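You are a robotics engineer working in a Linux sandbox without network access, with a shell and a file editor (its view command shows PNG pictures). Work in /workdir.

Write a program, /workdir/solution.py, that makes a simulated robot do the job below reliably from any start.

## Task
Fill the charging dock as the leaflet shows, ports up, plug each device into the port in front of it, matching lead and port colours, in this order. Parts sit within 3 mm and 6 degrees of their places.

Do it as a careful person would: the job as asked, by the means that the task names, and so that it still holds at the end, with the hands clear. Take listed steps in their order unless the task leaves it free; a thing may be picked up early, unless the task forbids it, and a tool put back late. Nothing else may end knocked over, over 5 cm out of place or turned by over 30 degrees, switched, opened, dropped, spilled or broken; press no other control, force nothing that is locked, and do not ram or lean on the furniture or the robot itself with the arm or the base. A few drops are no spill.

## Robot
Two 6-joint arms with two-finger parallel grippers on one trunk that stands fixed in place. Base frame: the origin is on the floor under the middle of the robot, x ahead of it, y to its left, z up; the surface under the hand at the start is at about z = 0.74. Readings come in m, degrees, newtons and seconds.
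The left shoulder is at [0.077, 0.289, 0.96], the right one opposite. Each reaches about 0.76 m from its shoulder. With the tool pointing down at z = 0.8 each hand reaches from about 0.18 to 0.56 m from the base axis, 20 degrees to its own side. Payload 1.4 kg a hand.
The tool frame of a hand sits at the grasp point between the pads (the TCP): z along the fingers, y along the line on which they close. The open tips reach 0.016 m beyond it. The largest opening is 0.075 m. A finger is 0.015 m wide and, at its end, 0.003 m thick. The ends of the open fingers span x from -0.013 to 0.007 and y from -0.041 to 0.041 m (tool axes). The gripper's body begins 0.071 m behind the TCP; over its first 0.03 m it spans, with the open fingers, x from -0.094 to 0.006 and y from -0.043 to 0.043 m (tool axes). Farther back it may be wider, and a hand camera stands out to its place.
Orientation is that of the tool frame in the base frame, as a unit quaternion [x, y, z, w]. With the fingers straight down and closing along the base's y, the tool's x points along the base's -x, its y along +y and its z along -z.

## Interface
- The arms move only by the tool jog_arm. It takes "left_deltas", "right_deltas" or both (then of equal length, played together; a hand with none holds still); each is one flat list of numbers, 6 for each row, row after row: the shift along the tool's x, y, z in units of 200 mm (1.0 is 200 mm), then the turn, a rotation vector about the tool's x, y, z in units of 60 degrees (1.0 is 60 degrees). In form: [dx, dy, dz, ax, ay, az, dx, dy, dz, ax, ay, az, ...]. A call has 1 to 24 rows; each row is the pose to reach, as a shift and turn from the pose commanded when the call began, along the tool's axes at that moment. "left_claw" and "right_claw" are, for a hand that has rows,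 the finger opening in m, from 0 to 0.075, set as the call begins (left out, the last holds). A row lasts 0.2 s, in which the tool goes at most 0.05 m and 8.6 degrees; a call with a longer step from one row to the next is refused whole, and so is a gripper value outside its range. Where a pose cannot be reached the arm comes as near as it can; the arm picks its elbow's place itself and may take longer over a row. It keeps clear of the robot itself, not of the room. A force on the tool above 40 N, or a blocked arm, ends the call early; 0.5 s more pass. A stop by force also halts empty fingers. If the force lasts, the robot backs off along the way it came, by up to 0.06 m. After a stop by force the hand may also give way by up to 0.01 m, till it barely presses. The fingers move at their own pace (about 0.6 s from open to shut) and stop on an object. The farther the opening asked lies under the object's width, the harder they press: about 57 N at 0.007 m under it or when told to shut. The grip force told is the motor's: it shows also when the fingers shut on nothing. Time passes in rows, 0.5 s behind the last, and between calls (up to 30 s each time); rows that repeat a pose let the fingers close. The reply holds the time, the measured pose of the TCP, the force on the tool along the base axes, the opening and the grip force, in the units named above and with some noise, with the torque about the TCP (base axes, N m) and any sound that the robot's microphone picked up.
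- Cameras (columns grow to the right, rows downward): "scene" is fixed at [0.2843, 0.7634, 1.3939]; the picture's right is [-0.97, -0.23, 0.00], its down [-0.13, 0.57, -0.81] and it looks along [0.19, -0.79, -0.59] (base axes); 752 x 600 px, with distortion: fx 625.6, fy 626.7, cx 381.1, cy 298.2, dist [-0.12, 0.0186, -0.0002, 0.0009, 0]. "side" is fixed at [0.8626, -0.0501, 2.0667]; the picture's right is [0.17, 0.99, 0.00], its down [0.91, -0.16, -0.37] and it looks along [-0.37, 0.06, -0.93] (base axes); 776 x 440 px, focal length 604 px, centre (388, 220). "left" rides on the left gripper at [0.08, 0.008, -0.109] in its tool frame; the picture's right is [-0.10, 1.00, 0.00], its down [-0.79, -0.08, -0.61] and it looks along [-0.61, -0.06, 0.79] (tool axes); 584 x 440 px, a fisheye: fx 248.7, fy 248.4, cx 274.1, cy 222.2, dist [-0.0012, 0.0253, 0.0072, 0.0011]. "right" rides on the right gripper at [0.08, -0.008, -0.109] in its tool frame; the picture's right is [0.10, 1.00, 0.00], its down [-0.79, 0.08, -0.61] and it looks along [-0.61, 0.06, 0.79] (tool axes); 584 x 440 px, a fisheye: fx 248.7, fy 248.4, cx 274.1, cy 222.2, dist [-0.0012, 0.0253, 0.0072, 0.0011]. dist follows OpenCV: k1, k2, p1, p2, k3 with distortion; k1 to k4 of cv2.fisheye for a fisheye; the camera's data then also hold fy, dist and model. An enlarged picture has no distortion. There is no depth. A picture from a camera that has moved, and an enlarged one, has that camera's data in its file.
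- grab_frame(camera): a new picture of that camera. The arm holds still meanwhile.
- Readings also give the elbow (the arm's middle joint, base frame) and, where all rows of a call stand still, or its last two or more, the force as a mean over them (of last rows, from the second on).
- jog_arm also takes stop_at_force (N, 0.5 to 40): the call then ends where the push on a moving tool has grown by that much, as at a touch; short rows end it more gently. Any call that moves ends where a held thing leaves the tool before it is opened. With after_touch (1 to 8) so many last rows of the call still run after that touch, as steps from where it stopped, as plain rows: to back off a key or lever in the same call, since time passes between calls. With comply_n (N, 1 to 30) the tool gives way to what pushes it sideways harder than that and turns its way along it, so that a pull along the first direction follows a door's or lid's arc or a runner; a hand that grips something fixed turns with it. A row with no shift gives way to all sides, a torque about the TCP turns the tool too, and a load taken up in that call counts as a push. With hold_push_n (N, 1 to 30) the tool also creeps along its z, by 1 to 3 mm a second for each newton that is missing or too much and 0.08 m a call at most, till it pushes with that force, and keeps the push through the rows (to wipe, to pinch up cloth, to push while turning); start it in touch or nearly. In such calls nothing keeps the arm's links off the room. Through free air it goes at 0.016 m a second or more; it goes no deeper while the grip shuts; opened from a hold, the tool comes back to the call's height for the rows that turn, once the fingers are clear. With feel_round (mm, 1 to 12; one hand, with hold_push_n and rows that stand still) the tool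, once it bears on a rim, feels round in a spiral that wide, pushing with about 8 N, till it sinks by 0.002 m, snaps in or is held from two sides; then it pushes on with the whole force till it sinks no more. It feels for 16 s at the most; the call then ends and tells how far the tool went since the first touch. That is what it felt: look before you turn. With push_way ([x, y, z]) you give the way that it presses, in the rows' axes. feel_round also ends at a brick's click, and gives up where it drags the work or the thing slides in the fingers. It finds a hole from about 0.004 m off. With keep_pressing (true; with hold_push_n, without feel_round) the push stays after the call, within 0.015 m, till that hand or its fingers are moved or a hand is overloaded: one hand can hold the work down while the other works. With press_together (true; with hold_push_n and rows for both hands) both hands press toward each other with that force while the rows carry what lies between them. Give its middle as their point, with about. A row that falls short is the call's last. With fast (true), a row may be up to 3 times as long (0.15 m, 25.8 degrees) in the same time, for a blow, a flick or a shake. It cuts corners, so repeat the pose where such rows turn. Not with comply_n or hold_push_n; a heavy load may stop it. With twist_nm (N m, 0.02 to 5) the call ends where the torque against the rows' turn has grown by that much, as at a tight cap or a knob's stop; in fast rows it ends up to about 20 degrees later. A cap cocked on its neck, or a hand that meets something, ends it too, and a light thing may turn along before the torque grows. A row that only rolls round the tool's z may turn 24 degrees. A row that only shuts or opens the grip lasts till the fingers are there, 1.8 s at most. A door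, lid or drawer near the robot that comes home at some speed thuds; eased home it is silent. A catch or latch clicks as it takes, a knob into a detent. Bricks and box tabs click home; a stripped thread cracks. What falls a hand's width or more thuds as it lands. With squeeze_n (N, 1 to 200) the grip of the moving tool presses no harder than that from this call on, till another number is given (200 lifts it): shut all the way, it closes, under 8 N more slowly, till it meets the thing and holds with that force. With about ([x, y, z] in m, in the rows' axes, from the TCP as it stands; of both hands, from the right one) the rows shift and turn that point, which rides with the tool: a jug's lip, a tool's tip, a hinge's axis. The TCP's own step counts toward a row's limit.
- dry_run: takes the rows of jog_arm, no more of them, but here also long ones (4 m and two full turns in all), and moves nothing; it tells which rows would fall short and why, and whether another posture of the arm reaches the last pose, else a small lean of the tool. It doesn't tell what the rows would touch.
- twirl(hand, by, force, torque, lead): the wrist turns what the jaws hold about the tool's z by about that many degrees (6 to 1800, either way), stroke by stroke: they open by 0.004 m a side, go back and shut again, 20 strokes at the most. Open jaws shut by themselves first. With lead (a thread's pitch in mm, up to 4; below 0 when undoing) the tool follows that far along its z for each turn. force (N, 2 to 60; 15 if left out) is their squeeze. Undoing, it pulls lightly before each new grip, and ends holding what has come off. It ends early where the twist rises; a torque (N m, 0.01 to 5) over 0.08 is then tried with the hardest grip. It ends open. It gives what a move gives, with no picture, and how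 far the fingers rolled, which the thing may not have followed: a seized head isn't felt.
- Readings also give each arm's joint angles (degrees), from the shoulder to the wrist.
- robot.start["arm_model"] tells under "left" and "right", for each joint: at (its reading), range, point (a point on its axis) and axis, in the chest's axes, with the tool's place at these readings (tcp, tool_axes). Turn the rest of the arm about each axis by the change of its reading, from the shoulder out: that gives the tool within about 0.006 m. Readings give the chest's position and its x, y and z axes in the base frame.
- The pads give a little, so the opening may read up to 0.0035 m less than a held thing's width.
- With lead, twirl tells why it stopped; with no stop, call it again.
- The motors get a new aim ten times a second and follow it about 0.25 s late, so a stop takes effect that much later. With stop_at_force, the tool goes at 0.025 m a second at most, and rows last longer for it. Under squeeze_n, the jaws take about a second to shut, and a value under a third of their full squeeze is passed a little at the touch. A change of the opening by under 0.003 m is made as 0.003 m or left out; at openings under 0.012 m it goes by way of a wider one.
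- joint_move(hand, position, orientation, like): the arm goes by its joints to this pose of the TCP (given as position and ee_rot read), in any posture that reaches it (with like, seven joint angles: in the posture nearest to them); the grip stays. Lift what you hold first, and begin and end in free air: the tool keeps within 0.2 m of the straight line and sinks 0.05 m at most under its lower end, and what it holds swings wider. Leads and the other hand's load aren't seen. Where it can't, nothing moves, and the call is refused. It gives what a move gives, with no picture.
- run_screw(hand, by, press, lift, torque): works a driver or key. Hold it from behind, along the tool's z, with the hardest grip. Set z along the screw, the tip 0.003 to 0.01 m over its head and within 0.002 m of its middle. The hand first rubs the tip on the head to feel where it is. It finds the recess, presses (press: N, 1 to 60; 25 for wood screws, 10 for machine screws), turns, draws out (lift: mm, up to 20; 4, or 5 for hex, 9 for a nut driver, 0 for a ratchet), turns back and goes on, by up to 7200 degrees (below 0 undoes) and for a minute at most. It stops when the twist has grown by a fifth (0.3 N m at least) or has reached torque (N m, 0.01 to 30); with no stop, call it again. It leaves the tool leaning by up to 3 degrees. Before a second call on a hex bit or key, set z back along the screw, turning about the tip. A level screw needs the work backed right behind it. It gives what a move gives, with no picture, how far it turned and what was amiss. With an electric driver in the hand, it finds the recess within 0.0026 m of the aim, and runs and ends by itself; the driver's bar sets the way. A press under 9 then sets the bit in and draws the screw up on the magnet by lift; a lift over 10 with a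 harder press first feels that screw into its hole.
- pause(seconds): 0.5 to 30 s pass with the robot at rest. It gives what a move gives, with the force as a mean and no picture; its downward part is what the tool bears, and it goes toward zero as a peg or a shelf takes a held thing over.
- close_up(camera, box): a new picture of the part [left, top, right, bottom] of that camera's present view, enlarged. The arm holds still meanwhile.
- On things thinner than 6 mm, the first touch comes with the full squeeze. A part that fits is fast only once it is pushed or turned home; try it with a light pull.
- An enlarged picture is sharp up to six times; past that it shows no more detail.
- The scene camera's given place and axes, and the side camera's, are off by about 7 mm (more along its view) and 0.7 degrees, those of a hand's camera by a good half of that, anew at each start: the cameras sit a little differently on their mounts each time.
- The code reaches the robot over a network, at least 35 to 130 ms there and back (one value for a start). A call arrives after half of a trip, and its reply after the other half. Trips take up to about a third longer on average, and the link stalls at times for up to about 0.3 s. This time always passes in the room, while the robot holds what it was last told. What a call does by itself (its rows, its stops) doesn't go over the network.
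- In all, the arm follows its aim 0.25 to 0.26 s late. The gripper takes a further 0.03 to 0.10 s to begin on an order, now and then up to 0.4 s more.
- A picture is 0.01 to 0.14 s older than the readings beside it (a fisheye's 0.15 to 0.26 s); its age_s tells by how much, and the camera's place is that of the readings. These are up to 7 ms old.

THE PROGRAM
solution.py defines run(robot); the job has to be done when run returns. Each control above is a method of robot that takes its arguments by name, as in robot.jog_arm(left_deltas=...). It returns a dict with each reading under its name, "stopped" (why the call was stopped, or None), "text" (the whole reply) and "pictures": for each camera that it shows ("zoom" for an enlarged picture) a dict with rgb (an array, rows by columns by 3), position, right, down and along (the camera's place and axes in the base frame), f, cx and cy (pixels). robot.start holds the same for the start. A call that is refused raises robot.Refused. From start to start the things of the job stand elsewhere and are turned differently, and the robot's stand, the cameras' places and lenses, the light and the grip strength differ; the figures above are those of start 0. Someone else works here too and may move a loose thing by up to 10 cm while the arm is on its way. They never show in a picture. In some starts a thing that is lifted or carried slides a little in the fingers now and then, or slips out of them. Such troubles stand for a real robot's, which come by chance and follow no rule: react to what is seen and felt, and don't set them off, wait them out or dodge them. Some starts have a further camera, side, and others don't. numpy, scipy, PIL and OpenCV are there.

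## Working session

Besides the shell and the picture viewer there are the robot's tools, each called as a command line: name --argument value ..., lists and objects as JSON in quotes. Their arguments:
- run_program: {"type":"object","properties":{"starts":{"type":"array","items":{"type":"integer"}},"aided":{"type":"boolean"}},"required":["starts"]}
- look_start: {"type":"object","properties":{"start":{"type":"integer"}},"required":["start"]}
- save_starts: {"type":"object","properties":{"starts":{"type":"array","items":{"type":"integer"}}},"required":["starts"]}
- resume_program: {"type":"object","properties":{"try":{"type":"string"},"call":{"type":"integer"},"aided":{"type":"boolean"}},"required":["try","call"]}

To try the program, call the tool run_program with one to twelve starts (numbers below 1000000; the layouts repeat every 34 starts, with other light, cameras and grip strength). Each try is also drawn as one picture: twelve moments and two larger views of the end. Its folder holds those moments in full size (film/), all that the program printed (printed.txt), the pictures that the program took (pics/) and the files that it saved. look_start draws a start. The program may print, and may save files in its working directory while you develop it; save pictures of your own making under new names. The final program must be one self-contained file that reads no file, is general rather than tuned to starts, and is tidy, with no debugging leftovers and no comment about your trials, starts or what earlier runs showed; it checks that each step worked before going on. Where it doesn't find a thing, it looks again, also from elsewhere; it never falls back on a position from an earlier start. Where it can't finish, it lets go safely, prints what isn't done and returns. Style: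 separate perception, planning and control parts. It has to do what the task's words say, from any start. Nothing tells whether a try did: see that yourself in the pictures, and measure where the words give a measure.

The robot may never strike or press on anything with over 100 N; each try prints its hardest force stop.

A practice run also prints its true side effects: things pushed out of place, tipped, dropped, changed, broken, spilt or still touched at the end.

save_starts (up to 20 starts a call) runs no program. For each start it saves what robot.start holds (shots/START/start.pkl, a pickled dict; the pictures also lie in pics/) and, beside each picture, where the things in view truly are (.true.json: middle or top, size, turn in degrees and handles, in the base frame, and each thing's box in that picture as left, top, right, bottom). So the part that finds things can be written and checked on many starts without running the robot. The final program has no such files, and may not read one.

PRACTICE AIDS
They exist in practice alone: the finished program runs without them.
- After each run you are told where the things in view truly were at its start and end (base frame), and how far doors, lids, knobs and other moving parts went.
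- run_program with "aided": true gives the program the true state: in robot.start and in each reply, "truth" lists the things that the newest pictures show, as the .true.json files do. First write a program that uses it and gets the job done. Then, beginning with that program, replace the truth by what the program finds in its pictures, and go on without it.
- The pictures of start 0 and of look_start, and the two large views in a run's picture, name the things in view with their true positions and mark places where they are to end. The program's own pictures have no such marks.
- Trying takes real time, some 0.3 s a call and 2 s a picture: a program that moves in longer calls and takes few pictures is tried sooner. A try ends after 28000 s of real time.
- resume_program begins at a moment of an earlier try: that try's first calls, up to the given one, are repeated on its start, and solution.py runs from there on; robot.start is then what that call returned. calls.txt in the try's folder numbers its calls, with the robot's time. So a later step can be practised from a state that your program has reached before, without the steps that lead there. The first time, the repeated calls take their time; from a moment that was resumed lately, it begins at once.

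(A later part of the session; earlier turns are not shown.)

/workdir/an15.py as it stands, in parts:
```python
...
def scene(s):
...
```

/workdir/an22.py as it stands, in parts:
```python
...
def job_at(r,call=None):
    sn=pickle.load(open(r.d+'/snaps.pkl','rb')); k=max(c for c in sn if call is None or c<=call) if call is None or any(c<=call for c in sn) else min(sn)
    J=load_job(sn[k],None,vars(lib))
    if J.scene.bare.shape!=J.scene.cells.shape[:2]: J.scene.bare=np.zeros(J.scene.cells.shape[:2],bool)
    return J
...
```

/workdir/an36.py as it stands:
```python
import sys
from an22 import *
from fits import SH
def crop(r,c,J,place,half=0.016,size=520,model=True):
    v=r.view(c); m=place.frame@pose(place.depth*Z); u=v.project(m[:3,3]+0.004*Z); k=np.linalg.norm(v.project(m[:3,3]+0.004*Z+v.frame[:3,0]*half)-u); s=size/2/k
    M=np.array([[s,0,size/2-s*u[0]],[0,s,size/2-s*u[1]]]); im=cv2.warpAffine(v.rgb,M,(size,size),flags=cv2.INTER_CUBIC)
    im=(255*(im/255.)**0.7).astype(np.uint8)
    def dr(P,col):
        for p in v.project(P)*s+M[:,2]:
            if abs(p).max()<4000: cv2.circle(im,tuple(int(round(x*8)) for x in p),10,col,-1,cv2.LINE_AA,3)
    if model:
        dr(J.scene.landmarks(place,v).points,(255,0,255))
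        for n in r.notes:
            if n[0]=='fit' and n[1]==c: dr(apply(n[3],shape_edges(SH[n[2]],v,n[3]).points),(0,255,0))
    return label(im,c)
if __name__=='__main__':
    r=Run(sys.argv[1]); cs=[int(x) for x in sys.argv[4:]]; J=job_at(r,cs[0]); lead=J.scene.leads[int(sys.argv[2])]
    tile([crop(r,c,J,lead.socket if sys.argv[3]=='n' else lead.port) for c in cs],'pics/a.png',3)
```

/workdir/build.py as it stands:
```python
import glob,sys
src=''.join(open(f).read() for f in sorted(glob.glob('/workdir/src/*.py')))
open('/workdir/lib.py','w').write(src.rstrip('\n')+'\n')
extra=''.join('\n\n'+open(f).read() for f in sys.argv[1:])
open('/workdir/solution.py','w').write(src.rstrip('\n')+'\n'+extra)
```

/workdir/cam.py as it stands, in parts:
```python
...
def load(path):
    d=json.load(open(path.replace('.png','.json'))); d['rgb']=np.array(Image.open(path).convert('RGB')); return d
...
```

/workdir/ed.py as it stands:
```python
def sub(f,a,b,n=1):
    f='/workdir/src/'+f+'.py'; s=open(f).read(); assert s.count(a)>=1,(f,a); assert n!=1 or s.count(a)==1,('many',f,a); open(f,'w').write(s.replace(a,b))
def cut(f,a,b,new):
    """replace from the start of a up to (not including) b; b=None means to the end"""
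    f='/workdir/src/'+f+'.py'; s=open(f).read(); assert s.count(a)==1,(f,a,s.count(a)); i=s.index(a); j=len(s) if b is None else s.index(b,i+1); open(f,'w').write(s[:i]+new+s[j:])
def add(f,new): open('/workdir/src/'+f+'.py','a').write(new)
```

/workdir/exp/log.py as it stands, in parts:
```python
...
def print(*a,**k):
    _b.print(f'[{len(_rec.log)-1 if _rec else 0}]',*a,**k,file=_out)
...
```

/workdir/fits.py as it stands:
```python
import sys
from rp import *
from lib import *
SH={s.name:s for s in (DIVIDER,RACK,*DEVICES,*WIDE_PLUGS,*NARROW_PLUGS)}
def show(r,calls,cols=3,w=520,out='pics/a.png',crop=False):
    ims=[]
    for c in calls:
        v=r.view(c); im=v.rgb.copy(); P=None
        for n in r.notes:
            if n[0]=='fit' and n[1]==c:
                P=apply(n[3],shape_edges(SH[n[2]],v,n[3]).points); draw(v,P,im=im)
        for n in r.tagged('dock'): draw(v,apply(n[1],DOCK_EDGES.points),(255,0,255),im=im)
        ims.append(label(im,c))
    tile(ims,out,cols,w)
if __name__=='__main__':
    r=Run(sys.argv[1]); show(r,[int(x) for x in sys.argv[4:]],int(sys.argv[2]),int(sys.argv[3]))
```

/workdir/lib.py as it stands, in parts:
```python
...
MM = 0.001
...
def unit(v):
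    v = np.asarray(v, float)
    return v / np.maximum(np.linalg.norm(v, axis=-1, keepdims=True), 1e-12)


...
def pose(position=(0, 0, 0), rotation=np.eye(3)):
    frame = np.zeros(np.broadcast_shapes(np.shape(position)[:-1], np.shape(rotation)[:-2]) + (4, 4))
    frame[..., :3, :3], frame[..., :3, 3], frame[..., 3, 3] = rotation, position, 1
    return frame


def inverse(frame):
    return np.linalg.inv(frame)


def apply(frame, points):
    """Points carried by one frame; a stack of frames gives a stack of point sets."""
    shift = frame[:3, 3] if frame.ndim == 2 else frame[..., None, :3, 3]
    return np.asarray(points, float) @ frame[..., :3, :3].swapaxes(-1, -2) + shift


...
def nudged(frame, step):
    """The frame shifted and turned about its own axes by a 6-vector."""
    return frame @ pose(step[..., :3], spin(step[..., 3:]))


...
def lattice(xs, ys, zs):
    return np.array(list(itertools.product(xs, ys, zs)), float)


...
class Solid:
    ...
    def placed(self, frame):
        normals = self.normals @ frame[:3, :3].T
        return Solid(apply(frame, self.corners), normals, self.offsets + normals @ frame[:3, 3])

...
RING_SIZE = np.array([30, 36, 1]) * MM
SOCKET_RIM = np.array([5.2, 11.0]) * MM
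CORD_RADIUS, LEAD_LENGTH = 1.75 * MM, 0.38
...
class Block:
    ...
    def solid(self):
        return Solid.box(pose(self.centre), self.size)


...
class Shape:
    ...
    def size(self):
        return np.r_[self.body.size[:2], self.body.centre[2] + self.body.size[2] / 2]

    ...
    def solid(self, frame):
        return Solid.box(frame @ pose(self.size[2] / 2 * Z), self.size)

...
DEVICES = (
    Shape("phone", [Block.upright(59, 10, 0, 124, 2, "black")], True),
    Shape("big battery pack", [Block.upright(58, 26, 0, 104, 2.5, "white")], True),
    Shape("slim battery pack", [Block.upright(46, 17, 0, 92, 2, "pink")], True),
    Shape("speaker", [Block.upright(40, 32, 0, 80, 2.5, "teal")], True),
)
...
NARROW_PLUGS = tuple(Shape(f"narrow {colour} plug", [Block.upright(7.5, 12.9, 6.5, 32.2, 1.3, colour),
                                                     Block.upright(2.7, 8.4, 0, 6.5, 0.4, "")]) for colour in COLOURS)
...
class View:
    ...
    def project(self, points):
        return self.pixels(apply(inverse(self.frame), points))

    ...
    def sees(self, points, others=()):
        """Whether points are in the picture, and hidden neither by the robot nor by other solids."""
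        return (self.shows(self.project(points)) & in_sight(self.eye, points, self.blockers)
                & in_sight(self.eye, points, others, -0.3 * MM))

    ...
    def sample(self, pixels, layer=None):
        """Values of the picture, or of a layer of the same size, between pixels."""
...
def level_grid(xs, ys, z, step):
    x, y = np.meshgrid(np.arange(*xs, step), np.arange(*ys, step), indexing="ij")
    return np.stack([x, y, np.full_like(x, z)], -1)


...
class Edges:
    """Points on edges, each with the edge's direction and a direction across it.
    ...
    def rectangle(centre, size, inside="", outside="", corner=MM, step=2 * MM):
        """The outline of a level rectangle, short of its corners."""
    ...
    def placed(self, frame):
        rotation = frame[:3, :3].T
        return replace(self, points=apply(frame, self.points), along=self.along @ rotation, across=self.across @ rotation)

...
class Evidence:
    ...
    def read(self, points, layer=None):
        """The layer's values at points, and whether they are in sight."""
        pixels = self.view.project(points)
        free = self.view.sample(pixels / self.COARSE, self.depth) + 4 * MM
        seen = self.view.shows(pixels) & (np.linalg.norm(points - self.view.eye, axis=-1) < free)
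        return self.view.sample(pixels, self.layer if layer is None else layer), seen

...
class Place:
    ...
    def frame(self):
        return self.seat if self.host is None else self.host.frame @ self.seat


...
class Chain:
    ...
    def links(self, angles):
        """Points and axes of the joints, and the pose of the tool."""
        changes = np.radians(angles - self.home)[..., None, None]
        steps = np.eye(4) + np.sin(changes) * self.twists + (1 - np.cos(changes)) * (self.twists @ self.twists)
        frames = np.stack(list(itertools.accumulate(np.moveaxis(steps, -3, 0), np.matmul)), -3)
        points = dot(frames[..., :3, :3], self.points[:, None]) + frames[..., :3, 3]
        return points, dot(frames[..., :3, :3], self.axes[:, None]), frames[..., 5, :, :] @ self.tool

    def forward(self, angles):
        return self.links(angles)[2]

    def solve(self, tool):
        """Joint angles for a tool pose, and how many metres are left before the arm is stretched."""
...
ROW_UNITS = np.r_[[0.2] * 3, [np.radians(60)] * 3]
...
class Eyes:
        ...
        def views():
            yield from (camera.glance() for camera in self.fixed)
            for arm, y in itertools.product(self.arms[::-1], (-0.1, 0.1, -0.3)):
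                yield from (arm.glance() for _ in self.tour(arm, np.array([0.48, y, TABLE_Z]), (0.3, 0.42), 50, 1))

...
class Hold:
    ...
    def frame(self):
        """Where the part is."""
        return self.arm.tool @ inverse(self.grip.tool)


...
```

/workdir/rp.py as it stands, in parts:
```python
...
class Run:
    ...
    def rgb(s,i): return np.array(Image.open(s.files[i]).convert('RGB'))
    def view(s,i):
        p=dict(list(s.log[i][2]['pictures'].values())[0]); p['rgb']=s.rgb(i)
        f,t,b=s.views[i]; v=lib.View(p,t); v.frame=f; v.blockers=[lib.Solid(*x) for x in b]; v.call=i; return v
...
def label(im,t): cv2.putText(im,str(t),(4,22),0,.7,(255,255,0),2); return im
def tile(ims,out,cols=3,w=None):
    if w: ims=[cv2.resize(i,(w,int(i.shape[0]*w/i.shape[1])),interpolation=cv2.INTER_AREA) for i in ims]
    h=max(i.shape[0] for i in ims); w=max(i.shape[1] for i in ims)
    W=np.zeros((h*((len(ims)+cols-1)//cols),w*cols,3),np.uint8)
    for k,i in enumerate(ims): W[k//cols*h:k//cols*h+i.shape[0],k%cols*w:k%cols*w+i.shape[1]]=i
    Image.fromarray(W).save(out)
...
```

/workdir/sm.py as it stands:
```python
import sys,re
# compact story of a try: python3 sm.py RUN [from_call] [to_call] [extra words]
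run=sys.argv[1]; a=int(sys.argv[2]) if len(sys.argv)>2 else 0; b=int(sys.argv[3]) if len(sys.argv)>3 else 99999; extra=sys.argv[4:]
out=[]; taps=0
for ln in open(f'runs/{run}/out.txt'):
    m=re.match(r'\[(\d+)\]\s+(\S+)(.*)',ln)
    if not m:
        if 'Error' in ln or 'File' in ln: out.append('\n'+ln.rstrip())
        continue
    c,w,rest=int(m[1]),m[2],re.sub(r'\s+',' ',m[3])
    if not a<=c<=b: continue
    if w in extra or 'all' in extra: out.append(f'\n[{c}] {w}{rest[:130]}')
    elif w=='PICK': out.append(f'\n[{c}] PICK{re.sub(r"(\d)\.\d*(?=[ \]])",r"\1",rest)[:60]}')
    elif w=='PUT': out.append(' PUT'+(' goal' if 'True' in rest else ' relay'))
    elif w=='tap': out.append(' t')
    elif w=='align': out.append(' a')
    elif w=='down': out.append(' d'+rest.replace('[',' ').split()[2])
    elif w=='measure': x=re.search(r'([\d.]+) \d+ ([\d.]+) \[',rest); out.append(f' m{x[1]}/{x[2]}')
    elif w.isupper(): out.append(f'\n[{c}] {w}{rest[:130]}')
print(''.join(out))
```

View /workdir/pics/a.png

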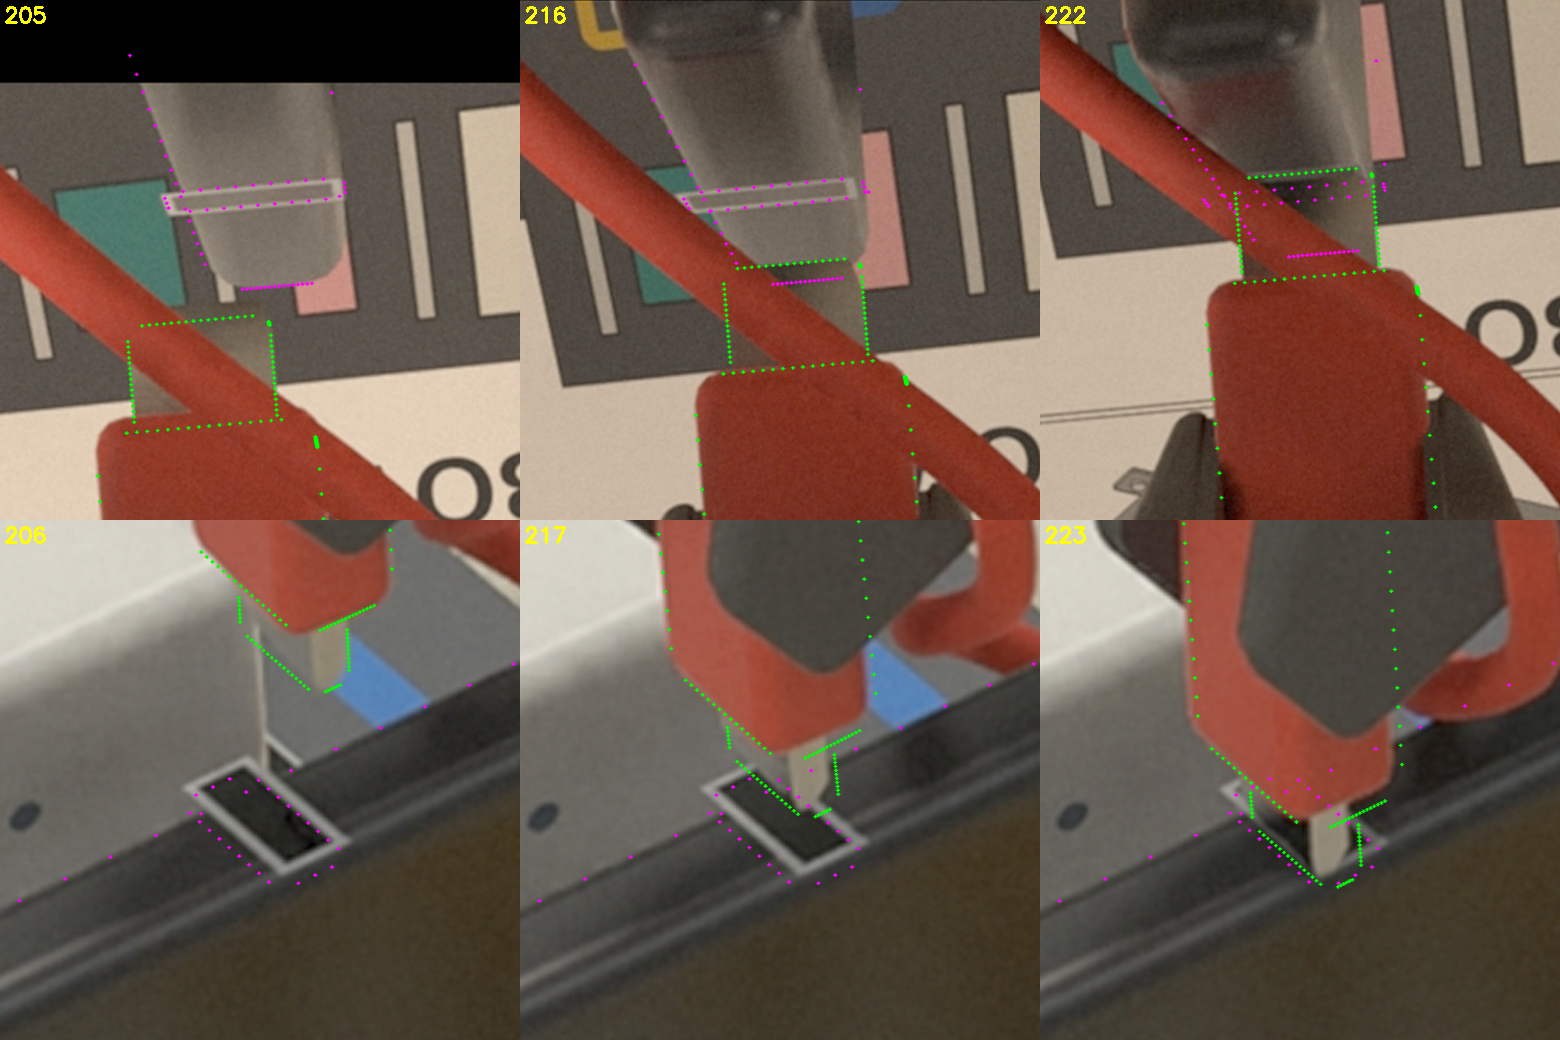

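```bash
cd /workdir && cat > an37.py <<'EOF'
import sys
from an22 import *
def track(r,J,hand,a,b):
    arm=[x for x in J.arms if x.name==hand][0]; ch=arm.chain
    rd=lambda p: pose(p[hand+'_position'],Rotation.from_quat(p[hand+'_ee_rot']).as_matrix())
    out=[]; cmd=None
    for i in range(a,b+1):
        n,kw,p=r.log[i]
        if n!='jog_arm' or hand+'_deltas' not in kw or 'refused' in p: continue
        if cmd is None: cmd=rd(p)
        else: cmd=nudged(cmd,np.array(kw[hand+'_deltas'][-6:])*ROW_UNITS)
        R=rd(p); q=ch.solve(R)[0]; pts,ax,_=ch.links(q)
        tau=np.cross(ax,R[:3,3]-pts)@np.array(p[hand+'_ft_force'])+ax@np.array(p[hand+'_moment'])
        out.append((i,ch.solve(cmd)[0],q,tau,np.array(p[hand+'_ft_force']),np.array(p[hand+'_moment']),R))
    return out
if __name__=='__main__':
    r=Run('022_start20'); J=job_at(r,110)
    for a,b,z in ((117,132,124),(212,230,220)):
        o=track(r,J,'left',a,b); q0=[x for x in o if x[0]==z][0][2]
        for i,c,q,t,F,M,R in o: print(i,'lag',c-q,'q',q-q0,'tau',t,'F',F,'M',M)
EOF
python3 an37.py | sed 's/  */ /g'
```

```text
117 lag [0. 0. 0. 0. 0. 0.] q [-0.55 -1.27 -1.28 3.16 -0.5 0.05] tau [-0.01 -0.67 -0. 0.02 0.18 -0.04] F [-1.5 0.9 2.4] M [0.01 0.05 0.02]
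118 lag [ 0.06 -0.08 0.01 0.13 -0.03 -0.04] q [-0.57 -0.84 -1.05 2.46 -0.43 0.12] tau [ 0.03 -0.27 -0.25 -0.1 0.04 -0.01] F [ 0.1 -0.2 0.7] M [0.04 0.01 0.02]
119 lag [ 0.11 -0.2 0.13 0.09 0.03 -0.03] q [-0.55 -0.48 -1.04 2.17 -0.45 0.17] tau [ 0.26 -0.37 -0.4 -0.18 -0.05 0. ] F [ 0. -0.7 0.8] M [ 0.03 -0.01 -0.01]
120 lag [ 0.01 -0.18 0.07 0.12 0.01 0.01] q [-0.4 -0.3 -0.86 1.85 -0.39 0.18] tau [-0.02 -0.66 -0.82 -0.37 0.02 -0.01] F [ 1.2 -0.6 1.3] M [ 0.02 0.03 -0.03]
124 lag [ 0.08 -0.11 -0.09 0.05 0.07 -0.21] q [0. 0. 0. 0. 0. 0.] tau [-0.23 -0.17 -0.61 -0.25 -0.01 -0.01] F [ 2. -0.5 -0.1] M [ 0.02 0.05 -0.04]
125 lag [ 0.05 -0.16 -0.15 0.34 0.01 -0.27] q [ 0.02 0.31 -0.11 -0.39 0.04 0.05] tau [-0.93 0.04 0.82 0.38 0.45 -0.16] F [-0.8 3.2 1. ] M [ 0. 0.04 -0.03]
126 lag [-0.15 -0.05 0.03 2.1 -1.07 -0.23] q [ 0.26 1.4 0.01 -1.34 0.45 0.08] tau [-0.19 -1.27 -0.21 -0.21 0.37 0.01] F [-1.9 1.7 3.9] M [-0.09 -0.08 0.01]
128 lag [-0.15 0.41 0.31 4.11 -2.21 0.11] q [ 0.35 3.06 -0.02 -2.73 0.81 -0.32] tau [ 0.85 -3.59 -1.96 -0.98 0.26 -0.1 ] F [-2.6 -0.4 10.1] M [ 0.05 0.11 -0.12]
129 lag [-0.15 0.89 0.34 6.32 -3.23 0.1 ] q [ 0.4 3.41 -0.01 -2.82 0.9 -0.33] tau [ 0.29 -6.94 -1.97 -1.27 1.2 -0.11] F [-8.6 5. 21.6] M [-0.25 0.19 -0.14]
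130 lag [-0.3 1.02 0.25 8.13 -4.41 -0.07] q [ 0.59 4.13 0.05 -2.94 1.32 -0.21] tau [ 1.61 -8.89 -3.21 -1.92 1.1 0.03] F [-11. 2.5 26.8] M [-0.26 0.17 -0.05]
131 lag [-0.3 1.34 0.4 8.73 -4.95 -0.28] q [ 0.63 4.38 -0.16 -2.57 1.4 -0.05] tau [ 1.99 -10.28 -2.54 -1.77 1.34 0.01] F [-16.3 5.1 32.5] M [-0.48 0.2 -0.17]
132 lag [-0.15 -0.18 -0.04 0.85 -1. -0.05] q [ 0.29 2.75 0.05 -2.87 0.99 -0.22] tau [ 0.48 -0.22 -0.64 -0.28 -0.18 0.08] F [ 0.6 -1.9 -0.1] M [ 0.04 -0.02 0.06]
212 lag [0. 0. 0. 0. 0. 0.] q [-0.32 -0.54 -2.37 4.01 -1.18 0.21] tau [ 0.02 -0.58 -0.47 -0.17 0.02 0. ] F [0. 0. 1.3] M [-0.02 0.04 -0.02]
213 lag [-0.01 0. -0.04 0.04 -0.11 0.04] q [-0.48 -0.27 -1.96 3.31 -1.21 0.06] tau [-0.24 -0.53 -0.58 -0.24 0.11 -0. ] F [0.8 0.1 1.2] M [0.01 0.05 0.02]
214 lag [-0.05 -0.07 -0.16 0.36 -0.36 0.03] q [-0.47 0. -1.71 2.7 -1. 0.07] tau [ 0.58 -0.65 -0.81 -0.37 -0.13 0.07] F [ 0.3 -1.6 1.4] M [0.03 0.03 0.05]
215 lag [ 0.02 -0.18 0.4 -0.46 -0.22 0.05] q [-0.53 0.27 -2.26 3.53 -1.2 0.14] tau [ 0.21 -0.04 0.61 0.4 0.03 -0.06] F [-2.5 0.8 0.3] M [ 0.02 -0.02 -0.01]
219 lag [ 0.09 -0.31 0.15 -0.33 -0.23 -0.1 ] q [-0.03 -0.02 0.28 -0.23 0.07 -0.06] tau [ 0.33 0.24 -0.83 -0.56 -0.3 0.15] F [ 3.2 -2.4 -0.9] M [-0.04 0.03 0.01]
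220 lag [ 0.12 -0.27 0.16 -0.33 -0.12 -0.11] q [0. 0. 0. 0. 0. 0.] tau [-0.76 0.75 1.9 1.02 0.33 -0.11] F [-3.7 3.6 -1.3] M [-0.06 -0.04 0.01]
221 lag [ 0.17 0.25 0.34 1.76 -0.72 0.05] q [-0.02 0.34 0.53 -1.15 0.08 -0.15] tau [ 0.22 -2.16 -2.2 -0.93 0.01 0. ] F [ 1.5 -1.1 4.7] M [ 0.01 0.11 -0.07]
225 lag [ 0.05 0.71 0.74 5.3 -1.9 0.17] q [ 0.07 1.15 0.78 -3.64 0.58 -0.25] tau [-0.16 -4.64 -2.94 -1.1 0.62 -0.02] F [-2.6 1.6 10.1] M [-0.03 -0.06 0.04]
226 lag [-0.12 1.2 0.7 8.23 -3.37 0.32] q [ 0.29 1.58 1. -4.39 1.34 -0.46] tau [ 1.16 -8.55 -5.67 -2.06 0.6 -0.14] F [-5.1 0.2 19. ] M [ 0.08 0.09 -0.11]
227 lag [-0.21 1.26 1.1 9.44 -4.16 0.26] q [ 0.41 2.44 0.69 -3.89 1.56 -0.49] tau [ 0.84 -10.31 -6.24 -2.13 1.02 -0.19] F [-7.4 2. 23.2] M [ 0.05 0.1 -0.07]
228 lag [-0.27 1.65 1.14 10.04 -4.73 0.67] q [ 0.49 2.66 0.69 -3.5 1.78 -0.97] tau [ 2.26 -12. -7.28 -2.49 0.94 -0.06] F [-10.2 -0.2 27. ] M [0.08 0.03 0.09]
229 lag [-0.24 2.08 1.09 11.21 -4.98 0.92] q [ 0.5 2.89 0.74 -3.7 1.69 -1.28] tau [ 3.19 -15.08 -8.75 -2.87 0.95 -0.13] F [-14.3 0.1 34.3] M [ 0.01 0.18 -0.07]
230 lag [-0.06 -0.21 0.42 2.03 -1.67 0.31] q [ 0.15 1.04 0.66 -3.86 1.41 -0.36] tau [-0.28 -0.34 -0.17 -0.07 0.2 0.02] F [-0.2 0.5 0.7] M [ 0.01 -0.05 0.1 ]
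```

```bash
cd /workdir && cat > an38.py <<'EOF'
from an37 import *
import glob
def pairs(r,J,hand):
    arm=[x for x in J.arms if x.name==hand][0]; ch=arm.chain
    rd=lambda p: pose(p[hand+'_position'],Rotation.from_quat(p[hand+'_ee_rot']).as_matrix())
    out=[]; prev=None
    for i,(n,kw,p) in enumerate(r.log):
        if n!='jog_arm' or hand+'_deltas' not in kw or 'refused' in p: continue
        R=rd(p); q=ch.solve(R)[0]; pts,ax,_=ch.links(q)
        tau=np.cross(ax,R[:3,3]-pts)@np.array(p[hand+'_ft_force'])+ax@np.array(p[hand+'_moment'])
        d=np.array(kw[hand+'_deltas'][-6:])*ROW_UNITS
        if prev is not None and not p['stopped'] and np.linalg.norm(d[:3])<0.03 and np.linalg.norm(d[3:])<0.2:
            c0=ch.forward(prev[0]-np.degrees(prev[1]/np.array([400,430,430,15,15,15])))
            dl=ch.solve(nudged(c0,d))[0]-ch.solve(c0)[0]-(q-prev[0])
            out.append((dl,tau-prev[1]))
        prev=(q,tau) if not p['stopped'] else None
    return np.array(out)
for d in sorted(glob.glob('runs/018_*')+glob.glob('runs/019_*')+glob.glob('runs/02[12]_*')):
    try: r=Run(d); J=job_at(r)
    except Exception as e: print(d,'x'); continue
    for hand in ('left','right'):
        P=pairs(r,J,hand)
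        if len(P)<25: continue
        k=[-(P[:,0,j]@P[:,1,j])/(P[:,0,j]@P[:,0,j])*57.3 for j in range(6)]
        arm=[x for x in J.arms if x.name==hand][0]
        print(d[5:],hand,len(P),np.round(k,0),'rms lag',P[:,0].std(0).round(2),'flex',np.degrees(arm.calibration.values[19:]).round(2))
EOF
python3 an38.py | sed 's/  */ /g'
```

```text
018_start1 left 342 [116. 268. 70. -15. 8. 2.] rms lag [0.08 0.34 0.53 0.49 0.35 0.17] flex [ 0.02 0.03 0.11 0.82 -0.02]
018_start12 right 102 [-20. 215. -20. 20. 9. 8.] rms lag [0.08 0.28 0.23 0.54 0.18 0.15] flex [0.01 0.05 0.2 0.67 0. ]
018_start15 left 27 [ 25. 218. 50. 7. 14. 5.] rms lag [0.08 0.3 0.57 0.61 0.25 0.14] flex [ 0.01 -0.08 0.19 0.91 -0.01]
018_start15 right 224 [ -5. 325. 63. 11. 14. 7.] rms lag [0.07 0.37 0.26 0.28 0.17 0.13] flex [ 0.06 -0.06 0.41 1.02 0.01]
018_start20 left 126 [-41. 102. 37. 19. 1. -6.] rms lag [0.08 0.36 0.59 0.4 0.2 0.17] flex [ 0.05 -0. 0.36 0.53 -0.02]
018_start20 right 25 [-68. 45. 39. 21. 15. 7.] rms lag [0.07 0.27 0.49 0.44 0.18 0.25] flex [0.03 0.05 0.16 0.73 0.01]
018_start27 left 235 [131. 130. -23. 40. 14. 13.] rms lag [0.08 0.47 0.8 0.59 0.59 0.29] flex [0.02 0.04 0.2 1.64 0.02]
018_start6 right 191 [-24. 275. 63. 18. 6. -0.] rms lag [0.09 0.39 0.46 0.43 0.21 0.15] flex [ 0.03 -0.03 0.37 0.98 -0.02]
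018_start8 left 148 [ 44. 152. 50. 9. 2. 7.] rms lag [0.08 0.28 0.48 0.46 0.24 0.17] flex [ 0.04 -0. 0.01 1.15 -0.02]
018_start8 right 66 [ -9. 212. -14. 48. -3. -8.] rms lag [0.08 0.34 0.48 0.43 0.2 0.14] flex [0.06 0.01 0.36 0.9 0.01]
019_start20 left 45 [ 67. 127. 123. -12. 0. 5.] rms lag [0.07 0.28 0.43 0.44 0.13 0.16] flex [ 0.05 -0. 0.36 0.53 -0.02]
019_start20 right 56 [133. 200. -96. 47. 12. 4.] rms lag [0.1 0.37 0.5 0.59 0.46 0.16] flex [0.03 0.05 0.16 0.73 0.01]
021_start20 left 60 [ 24. 102. 75. 5. 8. 4.] rms lag [0.07 0.2 0.35 0.57 0.3 0.14] flex [ 0.05 -0. 0.36 0.53 -0.02]
022_start20 left 106 [ 2. 210. 36. 12. 12. 2.] rms lag [0.08 0.26 0.31 1. 0.39 0.16] flex [ 0.05 -0. 0.36 0.53 -0.02]
022_start20 right 33 [-113. 133. -29. 47. 25. 5.] rms lag [0.08 0.33 0.44 0.44 0.14 0.13] flex [0.03 0.05 0.16 0.73 0.01]
```

```bash
cd /workdir && cat > an39.py <<'EOF'
from an37 import *
import glob,re
for d in sorted(glob.glob('runs/019_*')+glob.glob('runs/02[012]_*')):
    r=Run(d); J=job_at(r)
    calls=[int(m[1]) for m in re.finditer(r'\[(\d+)\]\s+press',open(d+'/out.txt').read())]
    groups=np.split(calls,np.flatnonzero(np.diff(calls)>1)+1) if calls else []
    for g in groups:
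        hand='left' if 'left_deltas' in r.log[g[0]][1] else 'right'
        o=track(r,J,hand,g[0]-1,g[-1]+1) 
        o=[x for x in o]
        lag=np.array([c-q for i,c,q,t,F,M,R in o]); tau=np.array([x[3] for x in o]); q=np.array([x[2] for x in o])
        k=[-57.3*np.polyfit(lag[:,j],tau[:,j],1)[0] for j in range(6)]
        k2=[-57.3/np.polyfit(tau[:,j],lag[:,j],1)[0] for j in range(6)]
        print(d[5:],hand,g[0],len(o),'k',np.round(k),np.round(k2),'tau range',np.ptp(tau,axis=0).round(1),'unload dq/dtau',((q[-1]-q[-2])/(tau[-2]-tau[-1])).round(2),'F',o[-2][4])
EOF
python3 an39.py | sed 's/  */ /g'; grep -n "press\|dip\|down" runs/019_start20/out.txt | cut -c1-120 | head -20
```

```text
019_start20 right 126 6 k [240. 310. 21. 10. 15. 25.] [ 270. 312. 22610. 13. 15. 36.] tau range [ 2.4 12.9 6. 1.5 1.5 0.2] unload dq/dtau [ -0.17 0.14 -0.02 0.34 -0.43 -16.04] F [-10.3 -2.7 30.6]
021_start20 left 156 5 k [332. 293. 46. 11. 16. -9.] [ 364. 300. 8806. 12. 17. -27.] tau range [1.9 8.8 2.5 1.8 1.2 0.1] unload dq/dtau [-0.24 0.18 -0.07 0.07 -0.58 2.24] F [-12.2 2.5 29.4]
022_start20 left 128 5 k [350. 371. 4. 11. 22. 20.] [ 407. 375. 71465. 11. 25. 34.] tau range [ 1.7 10.1 2.6 1.6 1.5 0.2] unload dq/dtau [-0.23 0.16 -0.11 0.21 -0.27 2.54] F [-16.3 5.1 32.5]
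022_start20 left 225 6 k [ 425. 326. -713. 16. 11. 4.] [ 539. 331. -4148. 16. 14. 28.] tau range [ 3.5 14.7 8.6 2.8 0.8 0.2] unload dq/dtau [-0.1 0.13 0.01 0.06 -0.37 -6.18] F [-14.3 0.1 34.3]
022_start20 left 282 7 k [325. 319. 346. 13. 18. 10.] [ 567. 326. 1307. 15. 21. 22.] tau range [ 1.5 15.4 9.1 2.3 0.9 0.2] unload dq/dtau [-0.16 0.12 -0.01 0.19 0.51 -3.24] F [-10.2 2.2 34. ]
022_start20 left 307 8 k [129. 324. 246. 5. 15. 12.] [659. 334. 529. 62. 18. 31.] tau range [ 0.8 14.2 8.1 2.1 0.6 0.2] unload dq/dtau [-0.15 0.1 0.04 0.87 0.81 -5.61] F [-2.8 -0.2 31.8]
40:[57]   down [-1.11  0.49 -0.91 -0.24 -0.42 -0.07] [ 3.7 -1.8  4.1]
70:[125]   dip [ 0.18  0.24 -2.53 -0.45 -0.53 -0.56] [-3.5 -5.2  3.6]
71:[126]   press 10 [ 0.08 -0.96 -2.1  -0.33 -0.56  0.01] [-4.2 -0.6 12. ]
72:[127]   press 16 [-0.52 -1.17 -4.21 -0.69 -0.31 -0.03] [-5.8 -0.8 19.3]
73:[128]   press 21 [-0.42 -2.65 -6.1  -1.36 -0.67 -0.22] [-10.3  -5.   25.5]
74:[129]   press 25 [ -2.41  -5.03 -11.57  -2.33  -0.16  -0.05] [-10.   -3.3  27.2]
75:[130]   press 28 [ -3.4   -6.44 -13.81  -2.74  -0.12   0.01] [-10.3  -2.7  30.6]
78:[132]   down [ 0.97  0.08 -0.12 -0.21 -0.77 -0.4 ] [-1.2  0.6  1.9]
142:[358]   down [-0.78 -0.36 -0.47 -0.25 -0.78 -0.02] [ 4.8 -3.1  3.7]
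```

```bash
cd /workdir && cat > an40.py <<'EOF'
from an22 import *
from fits import SH
ims=[]
for run in ('018_start20','018_start15','018_start1'):
  r=Run(run)
  for dev in DEVICES:
    best=None
    for n in r.notes:
        if n[0]=='fit' and n[2]==dev.name and n[1] in r.files:
            try: v=r.view(n[1])
            except Exception: continue
            top=apply(n[3],dev.size[2]*Z); d=v.eye-top; sc=v.focal[0]/np.linalg.norm(d)*unit(d)[2]**2
            if v.sees(top[None]).all() and (best is None or sc>best[0]): best=(sc,v,n[3])
    if best is None: continue
    _,v,F=best
    g=level_grid((-.009,.009),(-.009,.009),dev.size[2],0.00005)
    im=v.sample(v.project(apply(F,g)),v.rgb.astype(np.float32)).clip(0,255).astype(np.uint8)
    for k in range(0,360,20): im[k,:6]=im[:6,k]=(255,255,0)
    ims.append(label(im.copy(),f'{run[9:]} {v.call} {best[0]/1000:.1f}'))
tile(ims,'pics/a.png',4)
EOF
python3 an40.py; python3 - <<'EOF'
import pickle
for run,cs in (('022_start20',(126,128,129,131,132,225,226,229)),):
    log=pickle.load(open(f'runs/{run}/log.pkl','rb'))[0]
    print(log[128][2].keys())
    for c in cs: print(c,[l for l in log[c][2]['text'].split('\n') if not l.startswith(('left_','right_','chest','t:'))])
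EOF
```

```text
dict_keys(['stopped', 'text', 't', 'left_position', 'left_ee_rot', 'left_ft_force', 'left_moment', 'left_width', 'left_finger_force', 'left_joint angles', 'left_elbow', 'right_position', 'right_ee_rot', 'right_ft_force', 'right_moment', 'right_width', 'right_finger_force', 'right_joint angles', 'right_elbow', "left joints allow a turn about the tool's z of", 'chest position', 'chest axes', 'heard', 'pictures'])
126 ["left joints allow a turn about the tool's z of: [150.0, -90.0]"]
128 ["left joints allow a turn about the tool's z of: [150.0, -90.0]", 'heard: snap']
129 ["left joints allow a turn about the tool's z of: [150.0, -90.0]"]
131 ["left joints allow a turn about the tool's z of: [150.0, -90.0]"]
132 ["left joints allow a turn about the tool's z of: [150.0, -90.0]"]
225 ["left joints allow a turn about the tool's z of: [140.0, -90.0]"]
226 ["left joints allow a turn about the tool's z of: [140.0, -90.0]"]
229 ["left joints allow a turn about the tool's z of: [140.0, -90.0]"]
```

View /workdir/pics/a.png

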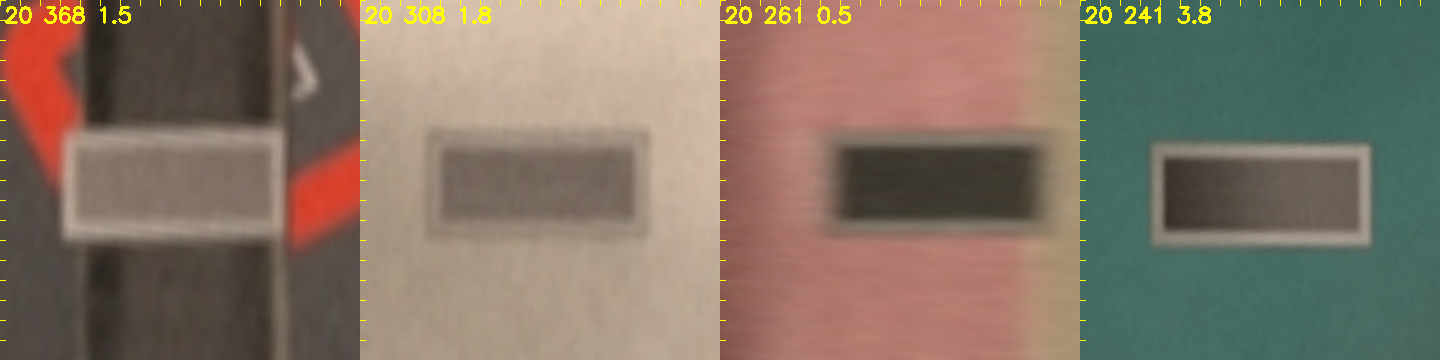

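```bash
cd /workdir && python3 - <<'EOF'
import pickle,glob
for d in sorted(glob.glob('runs/01[6-9]*')+glob.glob('runs/02*')):
    try: log=pickle.load(open(f'{d}/log.pkl','rb'))[0]
    except Exception: continue
    h=[(i,l[2]['heard']) for i,l in enumerate(log) if l[2].get('heard')]
    if h: print(d,h)
print(set(k for l in log for k in l[2]))
EOF
python3 sm.py 021_start20 185 195 all | tail -5 | cut -c1-100
```

```text
runs/019_start20 [(126, 'snap')]
runs/021_start20 [(157, 'snap'), (190, 'pop')]
runs/022_start20 [(128, 'snap'), (332, 'pop')]
{'5.49 times; it has an f, cx and cy of its own', '6.31 times; it has an f, cx and cy of its own', '2.06 times; it has an f, cx and cy of its own', '5.38 times; it has an f, cx and cy of its own', 'right_elbow', 'pictures', 'left_width', '1.22 times; it has an f, cx and cy of its own', 'left_ft_force', '5.56 times; it has an f, cx and cy of its own', 'stopped', 'left_elbow', '1.08 times; it has an f, cx and cy of its own', '1.13 times; it has an f, cx and cy of its own', '5.41 times; it has an f, cx and cy of its own', '5.40 times; it has an f, cx and cy of its own', '1.65 times; it has an f, cx and cy of its own', '0.91 times; it has an f, cx and cy of its own', '2.72 times; it has an f, cx and cy of its own', '1.11 times; it has an f, cx and cy of its own', 'right_ft_force', '6.74 times; it has an f, cx and cy of its own', 'right_mean force', 'refused', '5.63 times; it has an f, cx and cy of its own', '1.93 times; it has an f, cx and cy of its own', '1.64 times; it has an f, cx and cy of its own', 'text', '7.12 times; it has an f, cx and cy of its own', '2.54 times; it has an f, cx and cy of its own', '1.86 times; it has an f, cx and cy of its own', '5.84 times; it has an f, cx and cy of its own', '1.19 times; it has an f, cx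 and cy of its own', '1.43 times; it has an f, cx and cy of its own', '1.39 times; it has an f, cx and cy of its own', '5.24 times; it has an f, cx and cy of its own', 'right_moment', '1.27 times; it has an f, cx and cy of its own', '1.38 times; it has an f, cx and cy of its own', '5.67 times; it has an f, cx and cy of its own', 'right_finger_force', '1.06 times; it has an f, cx and cy of its own', '2.26 times; it has an f, cx and cy of its own', '2.44 times; it has an f, cx and cy of its own', 'left_finger_force', "right joints allow a turn about the tool's z of", '2.97 times; it has an f, cx and cy of its own', 'right_joint angles', '3.83 times; it has an f, cx and cy of its own', 't', '1.30 times; it has an f, cx and cy of its own', '2.33 times; it has an f, cx and cy of its own', 'left_ee_rot', 'chest axes', 'right_position', "left joints allow a turn about the tool's z of", '6.39 times; it has an f, cx and cy of its own', '2.62 times; it has an f, cx and cy of its own', '2.50 times; it has an f, cx and cy of its own', '5.11 times; it has an f, cx and cy of its own', '7.11 times; it has an f, cx and cy of its own', '2.59 times; it has an f, cx and cy of its own', 'arm_model', 'taken', '1.68 times; it has an f, cx and cy of its own', '2.34 times; it has an f, cx and cy of its own', '5.97 times; it has an f, cx and cy of its own', 'right_width', '2.32 times; it has an f, cx and cy of its own', 'left_joint angles', '5.07 times; it has an f, cx and cy of its own', '6.75 times; it has an f, cx and cy of its own', '7.14 times; it has an f, cx and cy of its own', 'right_ee_rot', '5.50 times; it has an f, cx and cy of its own', 'left_mean force', '1.70 times; it has an f, cx and cy of its own', '6.68 times; it has an f, cx and cy of its own', '5.61 times; it has an f, cx and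 cy of its own', '2.82 times; it has an f, cx and cy of its own', '5.55 times; it has an f, cx and cy of its own', '1.91 times; it has an f, cx and cy of its own', 'chest position', 'left_position', 'heard', 'left_moment', '1.51 times; it has an f, cx and cy of its own', '2.64 times; it has an f, cx and cy of its own'}
[188] SETBACK BUG
[189] ASIDE narrow red plug inf [ 234.65 -100. 743.75]
[189] ASIDE narrow red plug inf [ 234.65 -100. 743.75]
[191] Not in place: narrow red plug, wide white plug, narrow white plug, wide blue plug, narrow blue
[191] real 342 cpu 51
```

```bash
cd /workdir && cat > e1.py <<'EOF'
from ed import *
sub('10_parts','SOCKET_RIM = np.array([5.2, 11.0]) * MM','SOCKET_RIM, SOCKET_HOLE = np.array([(5.2, 11.0), (3.8, 9.7)]) * MM')
add('36_fit','''

def anchor_at_socket(view, mouth, others, shift_mm):
    """Moves a view across its line of sight so that a socket's dark hole shows where it belongs. Tells whether that worked."""
    edges = Edges.rectangle((0, 0, 0), SOCKET_HOLE, corner=0.3 * MM, step=0.5 * MM)
    sides = edges.across @ (1, 2, 0)
    edges = edges.placed(mouth)
    seen = view.sees(edges.points, others)
    scale = view.focal[0] / (inverse(view.frame) @ mouth)[2, 3]
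    steps = np.arange(-2.5, 2.51, 1 / 30) * shift_mm * MM
    shifts = lattice(steps, steps, [0])
    light = np.log(view.image.mean(-1) + 10)
    rim, hole = (view.sample(view.project(edges.points + out * MM * edges.across) + scale * shifts[:, None, :2], light) for out in (0.35, -0.55))
    contrast = np.tanh((rim - hole) / 0.2)
    means = [contrast[:, seen & (sides == side)].mean(1) for side in set(sides[seen]) if np.sum(seen & (sides == side)) > 2]
    if len(means) < 2:
        return False
    merit = (np.mean(means, 0) + np.min(means, 0)) / 2 - 0.02 * (np.linalg.norm(shifts, axis=1) / (shift_mm * MM)) ** 2
    best = (merit > merit.max() - 0.04) & (np.linalg.norm(shifts - shifts[merit.argmax()], axis=1) < 0.6 * MM)
    print("   socket", round(merit.max(), 2), len(means), shifts[best].mean(0)[:2] * 1000)
    if merit.max() > 0.25:
        view.frame = view.frame @ pose(-shifts[best].mean(0))
    return merit.max() > 0.25
''')
EOF
python3 e1.py; python3 build.py; cat > an41.py <<'EOF'
from an36 import *
r=Run('022_start20'); J=job_at(r,200); place=J.scene.leads[0].socket; ims=[]
mouth=place.frame@pose(place.depth*Z)
for c in (205,206,207,209,210,216,217,222,223,231,232,235,236,237,242,246,247,255,256,261,274,275,280,289,299,300,305,315):
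    if c not in r.files: continue
    v=r.view(c); F=[n[3] for n in r.notes if n[0]=='fit' and n[1]==c]
    others=[b.solid().placed(F[0]) for b in NARROW_PLUGS[0].blocks] if F else []
    print(c,end=' '); t=time.time(); ok=anchor_at_socket(v,mouth,others,3.0)
    r.views[c]=(v.frame,*r.views[c][1:])
    J.scene.landmarks=lambda p,v: Edges.rectangle((0,0,0),SOCKET_HOLE).placed(mouth)
    notes,r.notes=r.notes,[]; ims.append(label(crop(r,c,J,place,size=230),f'{c} {ok}')); r.notes=notes
print(time.time()-t)
tile(ims,'pics/a.png',7)
EOF
python3 an41.py
```

```text
205    socket 0.86 4 [-0.05  0.1 ]
206    socket 1.0 4 [ 0.1 -1. ]
207    socket 0.12 4 [ 5.26 -2.55]
209    socket 0.94 4 [-1.  -0.9]
210    socket 1.0 4 [ 0.03 -0.99]
216    socket 0.79 4 [-0.25 -0.  ]
217    socket 0.99 4 [-0.2 -0.9]
222    socket 0.51 3 [-1.02 -0.53]
223    socket 0.4 3 [ 2.05 -2.13]
231    socket 0.4 4 [-1.51  2.16]
232    socket 0.28 4 [-7.24  3.14]
235    socket 0.43 4 [1.92 6.02]
236    socket 0.35 4 [-0.86 -0.19]
237    socket 0.04 4 [ 2.87 -0.41]
242    socket 0.3 4 [-2.36  4.09]
246 247    socket 1.0 4 [-0.03 -0.92]
255    socket 0.2 4 [ 2.99 -0.12]
256    socket 1.0 4 [-0.03 -0.94]
261    socket 0.5 4 [-2.9   0.27]
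274    socket 0.99 4 [-0.28  0.14]
275    socket 0.43 4 [ 0.25 -0.88]
280    socket 0.94 3 [ 0.12 -3.94]
289    socket 0.42 4 [0.25 0.5 ]
299    socket 0.44 4 [2.27 1.37]
300    socket 0.37 3 [-4.17  1.1 ]
305 315 0.08152222633361816
```

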